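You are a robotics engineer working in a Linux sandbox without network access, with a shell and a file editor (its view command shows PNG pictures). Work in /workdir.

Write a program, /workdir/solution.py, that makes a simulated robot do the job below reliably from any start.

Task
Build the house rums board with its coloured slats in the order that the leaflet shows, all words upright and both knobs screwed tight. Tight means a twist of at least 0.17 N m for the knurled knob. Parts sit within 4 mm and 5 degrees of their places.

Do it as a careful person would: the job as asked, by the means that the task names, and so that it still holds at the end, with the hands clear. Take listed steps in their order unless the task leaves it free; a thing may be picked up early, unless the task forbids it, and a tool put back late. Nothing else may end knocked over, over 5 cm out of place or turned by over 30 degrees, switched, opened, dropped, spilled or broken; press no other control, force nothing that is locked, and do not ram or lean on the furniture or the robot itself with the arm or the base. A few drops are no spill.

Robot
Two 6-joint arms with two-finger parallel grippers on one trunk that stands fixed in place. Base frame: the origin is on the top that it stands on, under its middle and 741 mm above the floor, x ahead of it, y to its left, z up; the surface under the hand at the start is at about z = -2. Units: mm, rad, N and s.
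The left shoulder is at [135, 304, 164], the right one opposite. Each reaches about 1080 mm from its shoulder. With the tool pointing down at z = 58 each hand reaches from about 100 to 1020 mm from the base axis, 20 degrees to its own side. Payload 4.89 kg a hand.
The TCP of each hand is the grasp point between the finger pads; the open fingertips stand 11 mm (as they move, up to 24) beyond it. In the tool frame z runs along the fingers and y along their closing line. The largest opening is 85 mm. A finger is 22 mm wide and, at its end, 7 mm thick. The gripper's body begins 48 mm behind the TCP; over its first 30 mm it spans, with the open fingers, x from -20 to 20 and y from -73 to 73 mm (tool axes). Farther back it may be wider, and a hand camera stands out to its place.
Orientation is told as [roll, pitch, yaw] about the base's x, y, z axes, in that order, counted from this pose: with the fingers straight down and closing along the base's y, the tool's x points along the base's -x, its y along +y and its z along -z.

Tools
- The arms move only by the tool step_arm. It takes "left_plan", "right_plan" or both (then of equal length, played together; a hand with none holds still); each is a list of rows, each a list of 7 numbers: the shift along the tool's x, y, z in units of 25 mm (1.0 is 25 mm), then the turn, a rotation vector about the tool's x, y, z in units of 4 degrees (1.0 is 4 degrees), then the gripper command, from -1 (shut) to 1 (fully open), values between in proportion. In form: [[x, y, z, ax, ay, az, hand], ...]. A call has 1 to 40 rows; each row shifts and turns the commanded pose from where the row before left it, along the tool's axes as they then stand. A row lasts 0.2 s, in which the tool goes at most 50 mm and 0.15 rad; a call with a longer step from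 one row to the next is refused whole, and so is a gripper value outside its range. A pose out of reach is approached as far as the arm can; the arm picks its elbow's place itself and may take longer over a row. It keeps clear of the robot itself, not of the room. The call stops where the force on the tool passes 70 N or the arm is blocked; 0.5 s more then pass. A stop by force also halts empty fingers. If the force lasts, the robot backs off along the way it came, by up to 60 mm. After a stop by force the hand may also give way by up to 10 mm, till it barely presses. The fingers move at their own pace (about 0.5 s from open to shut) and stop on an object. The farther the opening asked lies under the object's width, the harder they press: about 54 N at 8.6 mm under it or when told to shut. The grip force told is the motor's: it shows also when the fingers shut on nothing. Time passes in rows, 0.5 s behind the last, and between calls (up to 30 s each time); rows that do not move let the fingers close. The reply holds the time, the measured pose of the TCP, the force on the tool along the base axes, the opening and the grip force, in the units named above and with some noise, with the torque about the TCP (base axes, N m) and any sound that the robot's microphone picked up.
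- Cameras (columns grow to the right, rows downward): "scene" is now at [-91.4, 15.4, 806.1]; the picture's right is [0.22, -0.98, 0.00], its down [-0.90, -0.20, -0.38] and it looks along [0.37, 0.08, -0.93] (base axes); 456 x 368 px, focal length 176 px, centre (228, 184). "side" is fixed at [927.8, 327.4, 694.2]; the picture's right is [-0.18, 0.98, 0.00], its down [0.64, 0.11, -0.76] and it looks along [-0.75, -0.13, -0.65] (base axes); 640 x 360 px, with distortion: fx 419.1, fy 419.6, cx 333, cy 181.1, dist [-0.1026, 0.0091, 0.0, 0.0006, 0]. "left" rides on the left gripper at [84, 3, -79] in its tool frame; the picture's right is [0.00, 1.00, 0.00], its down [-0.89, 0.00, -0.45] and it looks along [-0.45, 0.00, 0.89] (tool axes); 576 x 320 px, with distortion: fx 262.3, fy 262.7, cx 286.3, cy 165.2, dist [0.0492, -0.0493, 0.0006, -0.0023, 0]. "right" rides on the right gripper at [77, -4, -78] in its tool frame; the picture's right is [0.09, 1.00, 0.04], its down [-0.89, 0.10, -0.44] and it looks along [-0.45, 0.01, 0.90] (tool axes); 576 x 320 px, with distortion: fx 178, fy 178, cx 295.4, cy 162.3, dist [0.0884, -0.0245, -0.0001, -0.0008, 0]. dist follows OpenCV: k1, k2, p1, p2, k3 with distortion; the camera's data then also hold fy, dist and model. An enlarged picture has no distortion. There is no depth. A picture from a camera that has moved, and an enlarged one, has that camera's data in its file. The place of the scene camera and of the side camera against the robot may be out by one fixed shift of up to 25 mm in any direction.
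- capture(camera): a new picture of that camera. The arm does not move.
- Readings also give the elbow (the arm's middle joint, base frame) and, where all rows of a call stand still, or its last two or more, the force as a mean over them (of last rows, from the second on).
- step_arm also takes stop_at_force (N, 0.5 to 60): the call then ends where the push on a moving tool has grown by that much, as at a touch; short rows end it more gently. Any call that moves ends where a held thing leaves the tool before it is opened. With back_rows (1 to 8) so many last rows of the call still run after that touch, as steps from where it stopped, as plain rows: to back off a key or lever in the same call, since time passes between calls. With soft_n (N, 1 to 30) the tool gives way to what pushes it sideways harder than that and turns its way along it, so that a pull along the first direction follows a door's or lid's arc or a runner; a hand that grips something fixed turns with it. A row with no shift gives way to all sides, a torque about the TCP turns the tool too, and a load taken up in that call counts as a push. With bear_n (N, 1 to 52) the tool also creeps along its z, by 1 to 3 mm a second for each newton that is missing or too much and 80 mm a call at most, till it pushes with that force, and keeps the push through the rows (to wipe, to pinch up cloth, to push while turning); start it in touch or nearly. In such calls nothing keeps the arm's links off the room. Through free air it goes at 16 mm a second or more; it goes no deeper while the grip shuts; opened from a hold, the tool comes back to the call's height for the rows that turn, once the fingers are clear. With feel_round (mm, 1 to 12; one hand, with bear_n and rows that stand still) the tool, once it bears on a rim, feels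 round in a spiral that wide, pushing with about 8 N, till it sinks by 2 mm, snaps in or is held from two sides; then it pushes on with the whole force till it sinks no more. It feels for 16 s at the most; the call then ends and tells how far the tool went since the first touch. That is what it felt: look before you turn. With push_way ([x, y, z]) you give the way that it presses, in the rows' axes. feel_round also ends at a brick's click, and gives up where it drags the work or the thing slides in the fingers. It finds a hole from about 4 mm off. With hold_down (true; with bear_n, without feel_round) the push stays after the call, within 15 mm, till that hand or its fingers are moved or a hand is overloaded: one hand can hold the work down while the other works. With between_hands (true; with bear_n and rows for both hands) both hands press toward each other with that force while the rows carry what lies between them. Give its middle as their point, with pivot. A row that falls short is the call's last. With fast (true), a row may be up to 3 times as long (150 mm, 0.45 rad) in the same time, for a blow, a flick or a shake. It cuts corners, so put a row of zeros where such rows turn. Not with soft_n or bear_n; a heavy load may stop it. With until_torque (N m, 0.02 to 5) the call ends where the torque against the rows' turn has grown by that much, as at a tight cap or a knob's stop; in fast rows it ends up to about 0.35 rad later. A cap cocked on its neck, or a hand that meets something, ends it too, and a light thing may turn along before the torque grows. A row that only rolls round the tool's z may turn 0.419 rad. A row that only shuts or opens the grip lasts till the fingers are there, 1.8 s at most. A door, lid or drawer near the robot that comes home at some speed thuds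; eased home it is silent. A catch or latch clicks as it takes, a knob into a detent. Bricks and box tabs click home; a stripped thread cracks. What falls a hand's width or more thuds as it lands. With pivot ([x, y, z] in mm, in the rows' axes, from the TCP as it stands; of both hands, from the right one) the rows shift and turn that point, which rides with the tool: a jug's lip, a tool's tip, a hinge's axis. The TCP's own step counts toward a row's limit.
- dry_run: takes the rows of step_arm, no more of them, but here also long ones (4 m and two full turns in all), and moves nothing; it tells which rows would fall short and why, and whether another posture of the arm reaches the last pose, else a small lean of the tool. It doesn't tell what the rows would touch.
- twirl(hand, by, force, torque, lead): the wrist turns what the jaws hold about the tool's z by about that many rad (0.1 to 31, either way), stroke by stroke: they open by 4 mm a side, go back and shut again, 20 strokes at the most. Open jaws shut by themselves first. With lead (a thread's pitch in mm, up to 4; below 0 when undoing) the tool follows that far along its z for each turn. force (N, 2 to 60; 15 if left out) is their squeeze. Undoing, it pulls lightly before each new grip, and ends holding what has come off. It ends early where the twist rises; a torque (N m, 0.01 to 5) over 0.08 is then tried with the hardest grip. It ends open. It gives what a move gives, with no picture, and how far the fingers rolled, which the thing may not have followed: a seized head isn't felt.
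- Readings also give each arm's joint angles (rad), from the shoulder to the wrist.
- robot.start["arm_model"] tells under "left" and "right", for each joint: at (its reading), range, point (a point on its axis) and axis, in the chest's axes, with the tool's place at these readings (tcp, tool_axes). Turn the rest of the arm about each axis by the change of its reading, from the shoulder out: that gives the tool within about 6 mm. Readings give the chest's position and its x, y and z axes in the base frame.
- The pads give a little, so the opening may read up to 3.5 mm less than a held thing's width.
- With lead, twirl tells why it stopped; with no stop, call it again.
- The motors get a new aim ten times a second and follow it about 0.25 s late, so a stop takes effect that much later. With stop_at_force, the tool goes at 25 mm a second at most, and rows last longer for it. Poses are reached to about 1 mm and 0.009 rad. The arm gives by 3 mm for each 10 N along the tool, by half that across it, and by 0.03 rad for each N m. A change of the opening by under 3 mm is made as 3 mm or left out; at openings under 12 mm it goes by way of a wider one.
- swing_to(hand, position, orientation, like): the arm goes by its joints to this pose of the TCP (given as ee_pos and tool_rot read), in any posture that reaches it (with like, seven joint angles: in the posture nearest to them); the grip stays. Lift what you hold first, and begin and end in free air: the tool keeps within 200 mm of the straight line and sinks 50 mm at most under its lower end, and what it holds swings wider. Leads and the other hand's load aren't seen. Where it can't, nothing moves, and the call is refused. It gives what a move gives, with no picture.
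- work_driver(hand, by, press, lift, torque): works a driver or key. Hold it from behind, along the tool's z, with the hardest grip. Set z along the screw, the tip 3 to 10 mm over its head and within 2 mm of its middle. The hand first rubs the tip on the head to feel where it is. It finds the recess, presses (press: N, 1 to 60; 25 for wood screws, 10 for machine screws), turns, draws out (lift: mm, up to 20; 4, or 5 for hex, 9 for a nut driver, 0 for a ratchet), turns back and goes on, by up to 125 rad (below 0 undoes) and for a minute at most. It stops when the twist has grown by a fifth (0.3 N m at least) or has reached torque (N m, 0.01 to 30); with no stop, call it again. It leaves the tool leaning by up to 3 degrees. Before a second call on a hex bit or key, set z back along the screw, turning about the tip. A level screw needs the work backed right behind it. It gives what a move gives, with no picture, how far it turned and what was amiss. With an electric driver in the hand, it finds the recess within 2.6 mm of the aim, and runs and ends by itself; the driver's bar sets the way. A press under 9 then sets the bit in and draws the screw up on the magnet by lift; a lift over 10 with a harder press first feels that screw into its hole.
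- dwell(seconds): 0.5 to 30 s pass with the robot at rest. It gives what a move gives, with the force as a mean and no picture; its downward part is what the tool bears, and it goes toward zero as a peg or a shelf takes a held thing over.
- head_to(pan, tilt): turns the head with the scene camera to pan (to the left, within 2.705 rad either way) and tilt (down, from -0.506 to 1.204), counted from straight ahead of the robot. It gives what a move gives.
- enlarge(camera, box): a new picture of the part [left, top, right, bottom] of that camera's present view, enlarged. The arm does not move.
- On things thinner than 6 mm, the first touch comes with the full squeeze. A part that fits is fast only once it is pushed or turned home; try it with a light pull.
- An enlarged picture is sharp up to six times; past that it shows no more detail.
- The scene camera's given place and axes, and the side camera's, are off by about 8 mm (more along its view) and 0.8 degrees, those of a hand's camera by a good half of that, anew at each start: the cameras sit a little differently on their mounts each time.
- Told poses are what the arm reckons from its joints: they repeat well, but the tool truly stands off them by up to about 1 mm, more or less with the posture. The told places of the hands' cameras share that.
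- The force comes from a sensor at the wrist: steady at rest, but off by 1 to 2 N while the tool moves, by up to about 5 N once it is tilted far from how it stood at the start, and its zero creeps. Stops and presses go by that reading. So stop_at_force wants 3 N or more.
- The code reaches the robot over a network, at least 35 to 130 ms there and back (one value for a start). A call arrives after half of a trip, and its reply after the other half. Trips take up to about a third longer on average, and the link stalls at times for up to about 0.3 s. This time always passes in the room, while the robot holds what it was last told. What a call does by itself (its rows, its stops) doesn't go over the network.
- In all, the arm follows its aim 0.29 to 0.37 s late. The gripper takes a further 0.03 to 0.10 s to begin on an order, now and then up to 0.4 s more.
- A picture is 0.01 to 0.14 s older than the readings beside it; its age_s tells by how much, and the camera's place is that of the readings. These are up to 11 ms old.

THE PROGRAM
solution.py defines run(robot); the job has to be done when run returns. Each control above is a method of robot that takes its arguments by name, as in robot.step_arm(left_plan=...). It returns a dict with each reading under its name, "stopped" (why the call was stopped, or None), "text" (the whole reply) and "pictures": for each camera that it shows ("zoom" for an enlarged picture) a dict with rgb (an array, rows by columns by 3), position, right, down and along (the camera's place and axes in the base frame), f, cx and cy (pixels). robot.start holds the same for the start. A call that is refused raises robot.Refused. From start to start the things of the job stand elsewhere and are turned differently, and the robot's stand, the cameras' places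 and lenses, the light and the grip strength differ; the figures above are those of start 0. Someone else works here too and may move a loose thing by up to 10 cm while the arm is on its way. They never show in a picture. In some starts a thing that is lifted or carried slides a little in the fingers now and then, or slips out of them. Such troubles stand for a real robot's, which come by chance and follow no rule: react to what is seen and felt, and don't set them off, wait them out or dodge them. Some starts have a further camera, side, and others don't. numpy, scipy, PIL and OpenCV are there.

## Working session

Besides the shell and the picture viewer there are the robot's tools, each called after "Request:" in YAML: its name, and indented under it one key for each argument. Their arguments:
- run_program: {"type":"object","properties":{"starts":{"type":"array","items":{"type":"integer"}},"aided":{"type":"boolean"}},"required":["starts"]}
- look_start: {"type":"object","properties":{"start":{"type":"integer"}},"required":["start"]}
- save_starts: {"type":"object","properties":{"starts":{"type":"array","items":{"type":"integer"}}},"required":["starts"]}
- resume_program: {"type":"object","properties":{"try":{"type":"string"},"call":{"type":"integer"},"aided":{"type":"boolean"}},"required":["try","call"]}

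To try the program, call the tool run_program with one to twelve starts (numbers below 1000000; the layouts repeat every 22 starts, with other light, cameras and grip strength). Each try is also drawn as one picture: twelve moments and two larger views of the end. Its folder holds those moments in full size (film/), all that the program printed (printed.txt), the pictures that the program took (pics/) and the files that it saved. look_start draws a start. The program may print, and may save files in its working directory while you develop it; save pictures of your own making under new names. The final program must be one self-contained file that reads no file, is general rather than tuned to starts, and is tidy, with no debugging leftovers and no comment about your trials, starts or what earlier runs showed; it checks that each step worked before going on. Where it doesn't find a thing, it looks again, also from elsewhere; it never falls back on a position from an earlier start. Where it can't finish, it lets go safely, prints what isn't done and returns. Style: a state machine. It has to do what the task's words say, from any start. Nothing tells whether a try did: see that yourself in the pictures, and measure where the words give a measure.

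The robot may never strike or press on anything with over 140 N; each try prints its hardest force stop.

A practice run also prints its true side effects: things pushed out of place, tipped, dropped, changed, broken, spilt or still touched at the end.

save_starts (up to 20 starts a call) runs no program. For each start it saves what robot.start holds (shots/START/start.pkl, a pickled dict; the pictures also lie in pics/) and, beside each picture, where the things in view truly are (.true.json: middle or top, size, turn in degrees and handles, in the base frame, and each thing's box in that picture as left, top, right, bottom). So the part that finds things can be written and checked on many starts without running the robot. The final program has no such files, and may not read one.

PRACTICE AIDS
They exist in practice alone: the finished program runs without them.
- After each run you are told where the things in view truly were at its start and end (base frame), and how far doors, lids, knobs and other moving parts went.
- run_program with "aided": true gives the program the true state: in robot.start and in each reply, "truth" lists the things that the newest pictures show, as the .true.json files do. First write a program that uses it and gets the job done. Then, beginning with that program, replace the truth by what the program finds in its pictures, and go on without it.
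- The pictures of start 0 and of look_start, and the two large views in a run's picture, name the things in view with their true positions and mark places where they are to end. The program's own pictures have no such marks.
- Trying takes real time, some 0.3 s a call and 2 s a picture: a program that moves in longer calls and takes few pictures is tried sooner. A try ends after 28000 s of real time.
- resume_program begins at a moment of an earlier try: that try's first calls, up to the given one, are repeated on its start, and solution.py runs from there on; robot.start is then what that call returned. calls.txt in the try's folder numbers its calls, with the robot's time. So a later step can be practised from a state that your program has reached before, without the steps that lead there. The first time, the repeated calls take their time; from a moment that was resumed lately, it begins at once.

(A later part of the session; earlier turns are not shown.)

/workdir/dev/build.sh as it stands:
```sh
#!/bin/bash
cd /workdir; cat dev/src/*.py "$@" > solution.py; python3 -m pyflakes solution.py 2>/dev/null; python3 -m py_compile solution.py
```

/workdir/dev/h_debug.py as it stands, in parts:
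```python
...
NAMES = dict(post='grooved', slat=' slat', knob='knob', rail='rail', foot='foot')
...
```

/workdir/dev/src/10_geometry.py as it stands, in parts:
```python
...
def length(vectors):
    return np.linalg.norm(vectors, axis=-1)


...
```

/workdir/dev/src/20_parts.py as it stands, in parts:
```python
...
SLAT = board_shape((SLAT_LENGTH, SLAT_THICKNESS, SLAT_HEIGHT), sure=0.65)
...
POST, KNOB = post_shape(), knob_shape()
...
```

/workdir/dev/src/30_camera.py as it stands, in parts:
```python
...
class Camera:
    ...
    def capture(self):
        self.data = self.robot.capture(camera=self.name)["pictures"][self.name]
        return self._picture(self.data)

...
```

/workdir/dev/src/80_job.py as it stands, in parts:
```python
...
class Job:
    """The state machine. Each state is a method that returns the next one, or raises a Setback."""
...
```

```bash
cd /workdir && ls runs/040_start108/pics/*.png | sed -n 25,60p | xargs -n1 basename | tr '\n' ' '; cat dev/mont.py; cat dev/src/30_camera.py
```

```text
039_zoom.png 042_zoom.png 043_zoom.png 046_zoom.png 047_zoom.png 049_zoom.png 050_zoom.png 053_zoom.png 054_zoom.png 056_zoom.png 059_zoom.png 060_scene.png 061_zoom.png 062_zoom.png 063_zoom.png 064_zoom.png 065_scene.png 066_zoom.png 067_scene.png 068_zoom.png 069_zoom.png 074_left.png 075_zoom.png 080_left.png 081_zoom.png 083_left.png 084_zoom.png 091_left.png 092_zoom.png 097_zoom.png 098_left.png 099_zoom.png 103_left.png 104_zoom.png 110_zoom.png 111_zoom.png import sys,cv2,numpy as np
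def mont(files,out,cols=3,scale=1.0):
    ims=[cv2.imread(f) if isinstance(f,str) else f for f in files]
    ims=[cv2.resize(i,None,fx=scale,fy=scale,interpolation=cv2.INTER_CUBIC if scale>1 else cv2.INTER_AREA) for i in ims]
    h=max(i.shape[0] for i in ims); w=max(i.shape[1] for i in ims)
    rows=(len(ims)+cols-1)//cols
    M=np.zeros((rows*h,min(cols,len(ims))*w,3),np.uint8)
    for k,i in enumerate(ims):
        if i.ndim==2: i=cv2.cvtColor(i,cv2.COLOR_GRAY2BGR)
        M[k//cols*h:k//cols*h+i.shape[0],k%cols*w:k%cols*w+i.shape[1]]=i
        if isinstance(files[k],str): cv2.putText(M,'/'.join(files[k].split('/')[-3:]).replace('/pics',''),(k%cols*w+3,k//cols*h+12),0,.4,(0,255,0),1)
    cv2.imwrite(out,M)
if __name__=='__main__':
    mont(sys.argv[4:],sys.argv[1],int(sys.argv[2]),float(sys.argv[3]))
# ------------------------------------------------------------------------------------ pictures

def sample(image, pixels):
    """The image's values at pixel places of any shape (..., 2); zero outside."""
    pixels = np.asarray(pixels, np.float32) - np.float32(0.5)
    grid = pixels.reshape(pixels.shape[0], -1, 2)
    values = cv2.remap(image, grid, None, cv2.INTER_LINEAR)
    return values.reshape(pixels.shape[:-1] + image.shape[2:])


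def shades(rgb, blur):
    """Logarithmic lightness, warmth and greenness: their steps don't depend on the light."""
    red, green, blue = cv2.split(np.log(cv2.GaussianBlur(rgb.astype(np.float32), (0, 0), blur) + 14))
    return cv2.merge([(red + green + blue) / 3, red - blue, green - (red + blue) / 2])


def camera_pose(data):
    axes = np.column_stack([data["right"], data["down"], data["along"]])
    return Pose(data["position"], Rotation.from_matrix(axes).as_matrix())


class Picture:
    """A picture with its lens and place. error is the camera's own six numbers of misplacement."""

    def __init__(self, data, error, covers=()):
        self.rgb = np.ascontiguousarray(data["rgb"])
        self.size = np.array(self.rgb.shape[1::-1])
        self.told = camera_pose(data)
        self.error = error
        self.covers = list(covers)
        self.focal = np.array([data["f"], data.get("fy", data["f"])])
        self.centre = np.array([data["cx"], data["cy"]])
        self.distortion = data.get("dist")
        self.weights = np.ones(self.rgb.shape[:2], np.float32)      # of the edges that it shows
        self._slopes = None

    @property
    def pose(self):
        return self.told @ Pose(self.error[:3], turn(self.error[3:]))

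    def shift(self, vector):
        """Corrects the camera's place, for all of its pictures."""
        self.error[:3] += self.told.R.T @ vector

    def project(self, points):
        local = self.pose.inverse()(points)
        flat = local[..., :2] / np.maximum(local[..., 2:], 1.0)
        if self.distortion is not None:
            k1, k2, p1, p2, k3 = self.distortion
            widest = 1.1 * length(self.size / 2 / self.focal)
            x, y = np.moveaxis(flat / np.maximum(length(flat) / widest, 1)[..., None], -1, 0)
            r = x * x + y * y
            flat = flat * (1 + r * (k1 + r * (k2 + r * k3)))[..., None] + np.stack(
                [2 * p1 * x * y + p2 * (r + 2 * x * x), p1 * (r + 2 * y * y) + 2 * p2 * x * y], -1)
        return self.centre + self.focal * flat

    def pixels_per_mm(self, points):
        return self.focal[0] / np.maximum(self.pose.inverse()(points)[..., 2], 1.0)

    def shows(self, points, solids=(), margin=4):
        pixels = self.project(points)
        seen = ((pixels > margin) & (pixels < self.size - margin)).all(-1)
        for solid in itertools.chain(self.covers, solids):
            seen &= ~solid.hides(points, self.pose.p)
        return seen

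    @property
    def slopes(self):
        """Gradients of the shades along the columns and the rows."""
        if self._slopes is None:
            image = shades(self.rgb, 0.9)
            image[..., 1:] = 1.6 * cv2.GaussianBlur(image[..., 1:], (0, 0), 0.9)
            self._slopes = [cv2.Sobel(image, -1, *axis, scale=1 / 8) for axis in ((1, 0), (0, 1))]
        return self._slopes

    @property
    def tints(self):
        """The shades against that of the table, which fills most of a wide view. Lightness counts half."""
        image = shades(self.rgb, 0.8)
        return (image - np.median(image, (0, 1))) * np.float32([0.5, 1, 1])

    def shades_at(self, points):
        return sample(shades(self.rgb, 0.6), self.project(points))

    def shade_of(self, points):
        return np.median(self.shades_at(points), 0)


class Camera:
    """The head's camera, or that of an arm."""

    def __init__(self, robot, name, arm=None):
        self.robot, self.name, self.arm = robot, name, arm
        self.error = np.zeros(6)
        self.data = robot.capture(camera=name)["pictures"][name]
        self.mount = arm.pose.inverse() @ camera_pose(self.data) if arm else None

    def _picture(self, data):
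        return Picture(data, self.error, self.arm.hand_solids() + self.arm.partner.hand_solids() if self.arm else ())

    def capture(self):
        self.data = self.robot.capture(camera=self.name)["pictures"][self.name]
        return self._picture(self.data)

    def _frame(self, points, margin, most):
        """The corners of the part of the present view that holds the points."""
        view = Picture(self.data, self.error)
        if self.arm:
            view.told = self.arm.pose @ self.mount
        pixels = np.clip(view.project(points), 0, view.size)
        border = margin * view.pixels_per_mm(points).mean()
        low, high = pixels.min(0) - border, pixels.max(0) + border
        half = view.size / 2 * np.clip(((high - low) / view.size).max(), 1 / most, 1)
        middle = np.clip((low + high) / 2, half, view.size - half)
        return middle - half, middle + half

    def _enlarge(self, low, high):
        box = [float(value) for value in (*low, *high)]
        return self.robot.enlarge(camera=self.name, box=box)["pictures"]["zoom"]

    def close_up(self, points, margin=10.0):
        """A picture enlarged so that it just holds the points, with a margin in mm."""
        low, high = self._frame(points, margin, 6)
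        if high[0] - low[0] > 0.85 * self.data["rgb"].shape[1]:
            return self.capture()
        return self._picture(self._enlarge(low, high))

    def finger_view(self):
        """A picture of the open fingers, placed in the tool's axes."""
        view = self.close_up(self.arm.pose(PADS.points))
        view.told, view.covers = self.arm.pose.inverse() @ view.told, []
        return view

    def mosaic(self, points):
        """One large picture of the points, joined from four enlarged ones."""
        whole = self.capture()
        low, high = self._frame(points, 0, 3)
        zoom = 1.9 * whole.size[0] / (high - low)[0]
        size = tuple(int(value) for value in zoom * (high - low))
        data = dict(self.data, f=zoom * whole.focal[0])
        data["cx"], data["cy"] = zoom * (whole.centre - low)

        def laid_out(source, image):
            k = data["f"] / source["f"]
            shift = [data[c] - 0.5 - k * (source[c] - 0.5) for c in ("cx", "cy")]
            matrix = np.array([[k, 0, shift[0]], [0, k, shift[1]]])
            return cv2.warpAffine(image.astype(np.float32), matrix, size, borderMode=cv2.BORDER_REPLICATE)

        backdrop = laid_out(self.data, whole.rgb)
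        total, weights = 1e-3 * backdrop, 1e-3
        for corner in itertools.product((0, 0.47), repeat=2):
            start = low + corner * (high - low)
            tile = self._enlarge(start, start + 0.53 * (high - low))
            inner = np.pad(np.ones(np.array(tile["rgb"].shape[:2]) - 4), 2)
            weight = laid_out(tile, np.minimum(ndimage.distance_transform_edt(inner), 30))[..., None]
            image = laid_out(tile, tile["rgb"])
            light, own = (cv2.blur((part + 5) * (weight > 0), (81, 81)) + 1e-3 for part in (backdrop, image))
            total, weights = total + weight * image * light / own, weights + weight
        return self._picture(dict(data, rgb=np.clip(total / weights, 0, 255).astype(np.uint8)))
```

```bash
cd /workdir && cat dev/src/40_fit.py; sed -n 1,202p dev/src/20_parts.py
```

```text
# ------------------------------------------------------------------- matching models to pictures

GRAIN = 0.012           # slope of the shades that noise and wood grain stay under


def numbers_freedom(array, spread):
    """For a fit: the array's numbers may change by about these amounts."""
    start = array.copy()

    def apply(values):
        array[:] = start + values
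    return apply, spread


class Match:
    """The edges that a picture shows near those points of a part's outline that are in view."""

    def __init__(self, part, picture, solids, reach):
        self.part, self.picture = part, picture
        points, tangents = part.outline(picture)
        facing = ~np.any([solid.hides(part.at(points), picture.pose.p) for solid in part.solids], 0)
        seen = facing & picture.shows(part.at(points), solids)
        self.facing, self.points = facing.sum(), points[seen]
        self.pixels = picture.project(part.at(self.points))
        along = unit(picture.project(part.at(self.points + 0.1 * tangents[seen])) - self.pixels)
        self.normals = along @ np.array([[0, 1], [-1, 0]])
        scale = np.median(picture.pixels_per_mm(part.at(points)))
        self.strokes = np.stack([self.pixels + way * scale * along for way in (-4, 4)], 1)
        self.tolerance = np.clip(0.5 * scale, 1.5, 4)
        self.reach = int(np.clip(reach * scale, 2.7 * self.tolerance, 40))
        self.noise = np.hypot(0.4, 0.15 * picture.pixels_per_mm(part.at(self.points)))
        self.offsets, self.merits = np.zeros((2, len(self.points), 4))
        if len(self.points):
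            self._find_edges(along)

    def _find_edges(self, along):
        steps = np.arange(-self.reach - 1, self.reach + 2)
        places = (self.pixels[:, None, None] + steps[:, None, None] * self.normals[:, None, None]
                  + np.array([-2, 0, 2])[:, None] * along[:, None, None])
        slopes = np.stack([sample(slope, places).mean(2) for slope in self.picture.slopes], -1)
        across, lengthwise = (length(np.einsum("nsck,nk->nsc", slopes, way)) for way in (self.normals, along))
        before, here, after = across[:, :-2], across[:, 1:-1], across[:, 2:]
        offsets = steps[1:-1] + (after - before) / np.maximum(4 * here - 2 * before - 2 * after, 1e-9)
        peaks = (here > before) & (here >= after)
        merits = peaks * here ** 2 / (here ** 2 + GRAIN ** 2 + 3 * lengthwise[:, 1:-1] ** 2)
        merits *= np.sqrt(here / (here.max(1, keepdims=True) + 1e-9)) * sample(self.picture.weights, places[:, 1:-1, 1])
        best = np.argsort(-merits, 1)[:, :4]
        self.offsets = np.clip(np.take_along_axis(offsets, best, 1), -99, 99)
        self.merits = np.take_along_axis(merits, best, 1)

    def shifts(self):
        """How far the points have moved across the outline since they were matched, in pixels."""
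        return ((self.picture.project(self.part.at(self.points)) - self.pixels) * self.normals).sum(-1)

    @property
    def hits(self):
        """How many of the points lie on an edge."""
        return (self.merits * np.exp(-(self.offsets / self.tolerance) ** 2 / 2)).max(1).sum()


def fit(parts, pictures, freedoms, others=(), reaches=(6, 3, 2)):
    """Changes what is free till the parts' outlines lie on the pictures' edges. Reaches are in mm."""
    spread = np.concatenate([spread for _, spread in freedoms]).astype(float)
    splits = np.cumsum([len(spread) for _, spread in freedoms])[:-1]
    basis = np.diag(spread)[:, spread > 0]

    def apply(values):
        for (change, _), own in zip(freedoms, np.split(basis @ values, splits)):
            change(own)

    def shifts(values):
        apply(values)
        return np.concatenate([match.shifts() for match in matches])

    units = np.eye(basis.shape[1])
    values = np.zeros(len(units))
    for reach in reaches:
        solids = [solid for part in {*parts, *others} for solid in part.solids]
        matches = [Match(part, picture, solids, reach) for part in parts for picture in pictures]
        offsets, merits = (np.vstack([getattr(match, name) for match in matches]) for name in ("offsets", "merits"))
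        widest = np.concatenate([np.full(len(match.points), match.reach / 2) for match in matches])
        noise = np.concatenate([match.noise for match in matches])
        # Points on one edge share their errors, so a match counts as a dozen measures at most.
        worth = np.concatenate([np.full(len(match.points), 12 / max(len(match.points), 100)) for match in matches])
        rates = np.column_stack([shifts(values + 0.01 * way) / 0.01 for way in units])
        step = np.zeros(len(units))
        for share in np.linspace(1, 0, 10):
            blur = widest ** share * (2 * noise) ** (1 - share)
            pulls = merits * np.exp(-((offsets - (rates @ step)[:, None]) / blur[:, None]) ** 2 / 2)
            pull = pulls.sum(1) + 1e-9
            weighted = rates.T * worth * pull / (pull + 0.2) / (blur / 2) ** 2
            step = np.linalg.solve(weighted @ rates + units, weighted @ ((pulls * offsets).sum(1) / pull) - values)
        values += step
        apply(values)


def finger_depth(views):
    """By how much the camera sees its hand's fingers too far along the tool."""
    pads, tries = Part("pads", PADS, np.ones(1)), []
    for depth in range(-24, 25, 6):
        pads.pose = Pose(depth * Z)
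        fit([pads], views, [pads.freedom((0, 0, 5, 0, 0, 0))], reaches=(3, 2, 1))
        tries.append((sum(Match(pads, view, [], 0).hits for view in views), pads.pose.p[2]))
    return max(tries)[1]


def scan(part, picture, plane, extent, cell, poses, solids=()):
    """Slides the part's edges that lie in a plane over it. Returns the best (score, pose) pairs."""
    half = np.round(np.array(extent) / cell).astype(int)
    columns, rows = np.meshgrid(np.arange(-half[0], half[0] + 1), np.arange(-half[1], half[1] + 1))
    places = plane(cell * np.stack([columns, rows, 0 * rows], -1))
    pixels = picture.project(places)
    image = sample(shades(picture.rgb, np.clip(0.6 * cell * picture.pixels_per_mm(plane.p), 0.7, 9)), pixels)
    open_view = np.ones(picture.rgb.shape[:2], np.float32)
    for solid in itertools.chain(picture.covers, solids):
        if picture.pose.inverse()(solid.corners)[:, 2].min() > 5:
            cv2.fillConvexPoly(open_view, cv2.convexHull(picture.project(solid.corners).astype(np.int32)), 0)
    inside = ndimage.binary_erosion(sample(open_view, pixels) > 0.99, iterations=2) * sample(picture.weights, pixels)
    a, b = (cv2.Sobel(image, -1, *axis, scale=1 / 8) * np.float32([0.8, 1.6, 1.6]) for axis in ((1, 0), (0, 1)))
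    energy = (a * a + b * b).sum(-1) + (2.5 * GRAIN) ** 2
    fields = [(inside * field.sum(-1) / energy).astype(np.float32) for field in (b * b - a * a, -2 * a * b)]
    best, which = np.full(rows.shape, -1.0), np.zeros(rows.shape, int)
    for index, pose in enumerate(poses):
        relative = plane.inverse() @ pose
        points, tangents = relative(part.size * part.shape.points), part.shape.tangents @ relative.R.T
        flat = (abs(points[:, 2]) < 1) & (abs(tangents[:, 2]) < 0.5)
        cells = np.round(points[flat, :2] / cell).astype(int)
        low = np.minimum(cells.min(0), 0)
        angles = 2 * np.arctan2(tangents[flat, 1], tangents[flat, 0])
        score = 0
        for field, weights in zip(fields, (np.cos(angles), np.sin(angles))):
            kernel = np.zeros((np.maximum(cells.max(0), 0) - low + 1)[::-1], np.float32)
            np.add.at(kernel, tuple((cells - low).T[::-1]), weights / len(cells))
            score = score + cv2.filter2D(field, -1, kernel, anchor=(-low).tolist(), borderType=cv2.BORDER_CONSTANT)
        which[score > best] = index
        best = np.maximum(best, score)
    peaks = np.flatnonzero(best == ndimage.maximum_filter(best, 7))
    peaks = peaks[np.argsort(-best.flat[peaks])[:6]]
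    return [(best.flat[peak], poses[which.flat[peak]].shifted(places.reshape(-1, 3)[peak] - plane.p)) for peak in peaks]


# --------------------------------------------------------------------------------------- parts
# Measures of a kit of size 1. A part's origin is the middle of its underside.

FOOT_HEIGHT, SOCKET_PLACE, SOCKET_FLOOR = 41.1, 83.7, 7.6
POST_HEIGHT, STUD_TOP, STUD_PLACE = 182.0, 221.0, -3.8
SLAT_LENGTH, SLAT_THICKNESS, SLAT_HEIGHT = 156.7, 7.0, 29.3
SLOT_PITCH, SLOT_FLOOR, POST_PITCH = 43.0, 6.5, 71.0
RAIL_HEIGHT, KNOB_HEIGHT, KNOB_WIDTH = 29.3, 18.8, 24.0


def rectangle(x_size, y_size, z, x=0.0, y=0.0):
    signs = np.array([(-1, -1, 0), (1, -1, 0), (1, 1, 0), (-1, 1, 0), (-1, -1, 0)])
    return signs * [x_size / 2, y_size / 2, 0] + [x, y, z]


def circle(radius, z, x=0.0, count=16):
    return np.array([radius * heading(angle) + [x, 0, z] for angle in np.linspace(0, 2 * np.pi, count + 1)])


def prism(top):
    """The edges of the body under a closed outline."""
    return [top, level(top), *np.stack([top, level(top)], 1)[1:]]


def block(x_size, y_size, z_size):
    return (-x_size / 2, -y_size / 2, 0), (x_size / 2, y_size / 2, z_size)


class Shape:
    """A model: blocks that fill it, points along its sharp edges, and its round bodies.

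    sure is the share of its outline that a picture must bear out for it to count as seen.
    """

    def __init__(self, blocks, lines, rounds=(), sure=0.5):
        self.blocks, self.rounds = np.array(blocks, float), [np.vstack(rings) for rings in rounds]
        self.points, self.tangents = self.dotted(lines)
        self.bounds = np.array([*self.blocks, *((body.min(0), body.max(0)) for body in self.rounds)])
        self.low, self.high = self.bounds.min((0, 1)), self.bounds.max((0, 1))
        self.core = np.array([self.blocks.min((0, 1)), self.blocks.max((0, 1))])
        self.axis = Z if rounds else X      # its length, or that of its thread
        self.sure = sure

    @property
    def lookalikes(self):
        """The turns after which it fills about the same room."""
        if self is KNOB:
            return [turn(angle * X) for angle in (0, np.pi)] + [turn(way) for way in circle(np.pi / 2, 0, count=12)]
        return [axes for axes in CUBE_TURNS if self.axis @ axes @ self.axis]

    @staticmethod
    def dotted(lines):
        points, tangents = [np.zeros((0, 3))], [np.zeros((0, 3))]
        for line in lines:
            for a, b in itertools.pairwise(np.array(line, float)):
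                count = int(np.clip(length(b - a) / 2.5, 1, 30))
                points.append(a + np.outer(np.arange(count) + 0.5, b - a) / count)
                tangents.append(np.tile(unit(b - a), (count, 1)))
        return np.vstack(points), np.vstack(tangents)


def board_shape(size, marks=(), sure=0.5):
    return Shape([block(*size)], [*prism(rectangle(*size)), *marks], sure=sure)


def post_shape():
    """The groove faces +x and widens at the top."""
    def section(groove, floor, z):
        half = [(-11.5, 10.75), (11.5, 10.75), (11.5, groove), (floor, groove)]
        return np.array([(x, y, z) for x, y in half] + [(x, -y, z) for x, y in half[::-1]] + [(*half[0], z)])

    bottom, neck, top = section(4.1, 3.5, 0), section(4.1, 3.5, POST_HEIGHT - 10), section(6.2, 2.3, POST_HEIGHT)
    edges = [(bottom[index], (neck if index in (2, 5) else top)[index]) for index in (0, 1, 2, 5, 6, 7)]
    blocks = [(bottom[7], (2.3, *top[0, 1:])), ((-11.5, 4.1, 0), top[1]), ((-11.5, -4.1, 0), top[6])]
    stud = [circle(radius, z, STUD_PLACE) for radius, z in ((2.85, POST_HEIGHT), (2.85, STUD_TOP - 1), (2, STUD_TOP))]
    return Shape(blocks, [bottom, top, *edges], [stud])


def knob_shape():
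    dome = [circle(12.25 * np.cos(angle), 13.9 + (KNOB_HEIGHT - 14.1) * np.sin(angle), count=40)
            for angle in np.linspace(0, 1.4, 6)]
    underside = [circle(radius, 0, count=48) for radius in (8.2, 4.2)]
    return Shape([block(17, 17, 13.9)], [dome[0], *underside], [[circle(12.25, 4.3, count=40), *dome]])


FOOT = board_shape((244.8, 94.0, FOOT_HEIGHT),
                   [rectangle(24.5, 22.5, FOOT_HEIGHT, side * SOCKET_PLACE) for side in (-1, 1)])
RAIL = board_shape((207.4, 25.4, RAIL_HEIGHT),
                   [circle(5.3, RAIL_HEIGHT, side * (SOCKET_PLACE - STUD_PLACE)) for side in (-1, 1)], sure=0.55)
SLAT = board_shape((SLAT_LENGTH, SLAT_THICKNESS, SLAT_HEIGHT), sure=0.65)
SLAT_BLOCK = board_shape((176.2, 211.4, 15.5))
POST_BLOCK = board_shape((70.5, 137.0, 35.2))
SLOTS = Shape(SLAT_BLOCK.blocks, [rectangle(160, 8, 15.5, 0, row * SLOT_PITCH) for row in range(-2, 3)])
SOCKETS = Shape(POST_BLOCK.blocks, [rectangle(24.5, 22.5, 35.2, 0, side * POST_PITCH / 2) for side in (-1, 1)])
POST, KNOB = post_shape(), knob_shape()

# The leaflet leans back. SHEET maps its printed side, from the middle of the lower edge on.
SHEET = Pose(R=turn(np.radians(61) * X))
LEAFLET = Shape([((-210, 0, -4), (210, 303, 0))], [rectangle(420, 303, 0, 0, 151.5), rectangle(137, 52, 0, 125.5, 46)])

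# The rims of the open finger pads as the hand's camera sees them, in the tool's axes.
PAD_RIMS = np.array([[(-8, 42.5, 9.2), (8, 42.5, 9.2)], [(11, 43, 6.85), (11, 48.5, 6.85)],
                     [(13.4, 42.5, 4), (13.4, 42.5, -22)], [(-9.75, 42.5, 4), (-9.75, 42.5, -22)]])
PADS = Shape([block(1, 1, 1)], [*PAD_RIMS, *PAD_RIMS * [1, -1, 1]])


class Part:
    """A thing on the table. It moves with its holder, which is another part or an arm."""

    def __init__(self, name, shape, size, pose=Pose(), holder=None):
        self.name, self.shape, self.size = name, shape, size
        self.local, self.holder = pose, holder
        self.haunts = []        # poses from which it has been taken, or to which it was to go
        self.decoys = []        # places where it seemed to be, but wasn't

    @property
    def pose(self):
        return self.holder.pose @ self.local if self.holder else self.local

    @pose.setter
    def pose(self, pose):
        self.local = self.holder.pose.inverse() @ pose if self.holder else pose

    def give_to(self, holder):
        pose, self.holder = self.pose, holder
        self.pose = pose

    def at(self, points):
        return self.pose(self.size * points)

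    @property
    def middle(self):
        return self.at(self.shape.core.mean(0))

    @property
    def up(self):
        """That one of its own axes, with its sign, which points up most."""
        axis = np.argmax(abs(self.pose.R[2]))
        return np.sign(self.pose.R[2, axis]) * np.eye(3)[axis]

    @property
    def tilt(self):
        """The turn that would make its upper face level."""
        return np.cross(self.pose.R @ self.up, Z)

    @property
    def top(self):
        """The plane of its upper face."""
        low, high = self.shape.core
        return Pose(self.at((low + high + self.up * (high - low)) / 2), turn(-self.tilt))

    @property
    def corners(self):
        return Box(self.pose, self.size * self.shape.low, self.size * self.shape.high).corners

    @property
    def hulls(self):
        return [Box(self.pose, low, high) for low, high in self.size * self.shape.bounds]

    @property
    def solids(self):
        return [Box(self.pose, low, high) for low, high in self.size * self.shape.blocks]

    @property
    def skin(self):
        """Some points all over the part, in its own axes."""
        return self.size * self.shape.points[::5]

    @property
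    def flesh(self):
        """Some points within the part."""
        low, high = self.shape.core
        return self.at(low + (high - low) * list(itertools.product((0.08, 0.2, 0.5, 0.8, 0.92), repeat=3)))

    def spun(self, axes):
        """Its pose if it were turned about its middle, to these axes within its own."""
        return Pose(self.middle, self.pose.R @ axes) @ Pose(-self.size * self.shape.core.mean(0))

    def lay(self, axes, height):
        """Turns the part to the axes, and brings its lowest corner to the height."""
        self.pose = self.spun(self.pose.R.T @ axes)
        self.pose = self.pose.shifted((height - self.corners[:, 2].min()) * Z)

    def outline(self, picture):
        """Points and tangents, in the model's axes, of the edges and of the round bodies' rims."""
        rims = []
        for body in self.shape.rounds:
            order = cv2.convexHull(picture.project(self.at(body)).astype(np.float32), returnPoints=False).ravel()
            rims.append(body[[*order, order[0]]])
        points, tangents = Shape.dotted(rims)
        return np.vstack([self.shape.points, points]), np.vstack([self.shape.tangents, tangents])

    def freedom(self, spread, frame=None):
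        """For a fit: the part may shift and turn, in the frame's axes, by about these six amounts."""
        frame = frame or Pose(self.middle)
        relative = frame.inverse() @ self.pose

        def apply(values):
            self.pose = frame @ Pose(values[:3], turn(values[3:])) @ relative
        return apply, spread
```

```bash
cd /workdir && P=runs/040_start108/pics; python3 dev/mont.py dev/m.png 3 1 $P/060_scene.png $P/061_zoom.png $P/063_zoom.png $P/068_zoom.png $P/069_zoom.png $P/064_zoom.png
```

```text
(no output)
```

View /workdir/dev/m.png

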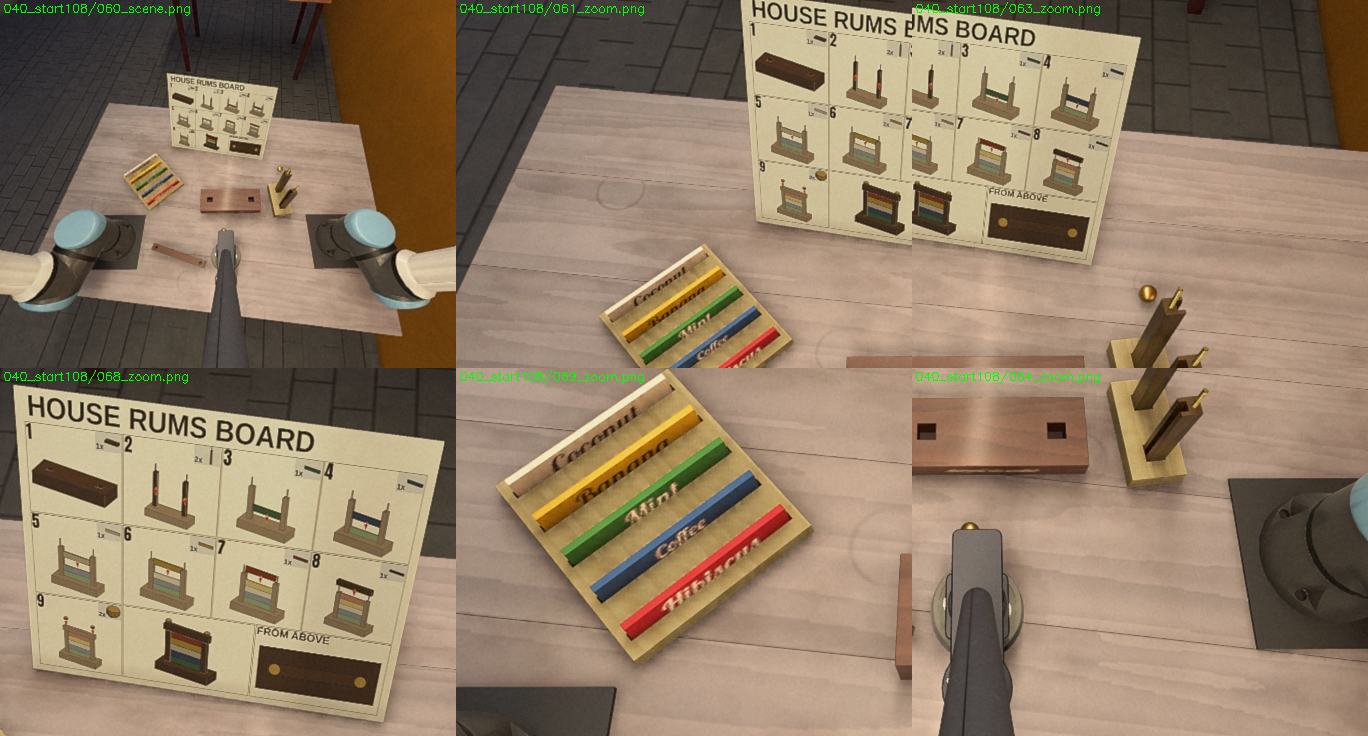

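```bash
cd /workdir && cp -r dev/src dev/old/src_v7b && cat > dev/h_survey.py <<'E'


# ===== stop after the first reading =====
def choose_stop(self):
    B = self.bench; SPY.capture(camera='scene'); T = SPY.T
    out = []
    for part in B.parts[1:]:
        ts = [t for t in T if NAMES.get(part.name, part.name) in t['name']]
        if part in B.missing or part.holder in B.missing: out.append(part.name[:4] + ':missing'); continue
        if not ts: continue
        t = min(ts, key=lambda t: length(part.middle - t['centre'])); e = length(part.middle - t['centre'])
        if e > 6 and not (part.shape is POST and e < 25): out.append('%s:%.0f' % (part.name, e))
    slats = [t for t in T if ' slat' in t['name'] and 'block' not in t['name']]
    got = [min(range(len(slats)), key=lambda i: length(s.part.middle - slats[i]['centre'])) for s in self.steps if s.part.shape is SLAT]
    print('order', got, *out)
    return None
Job.choose = choose_stop
E
bash dev/build.sh dev/h_debug.py dev/h_survey.py
```

```text
(no output)
```

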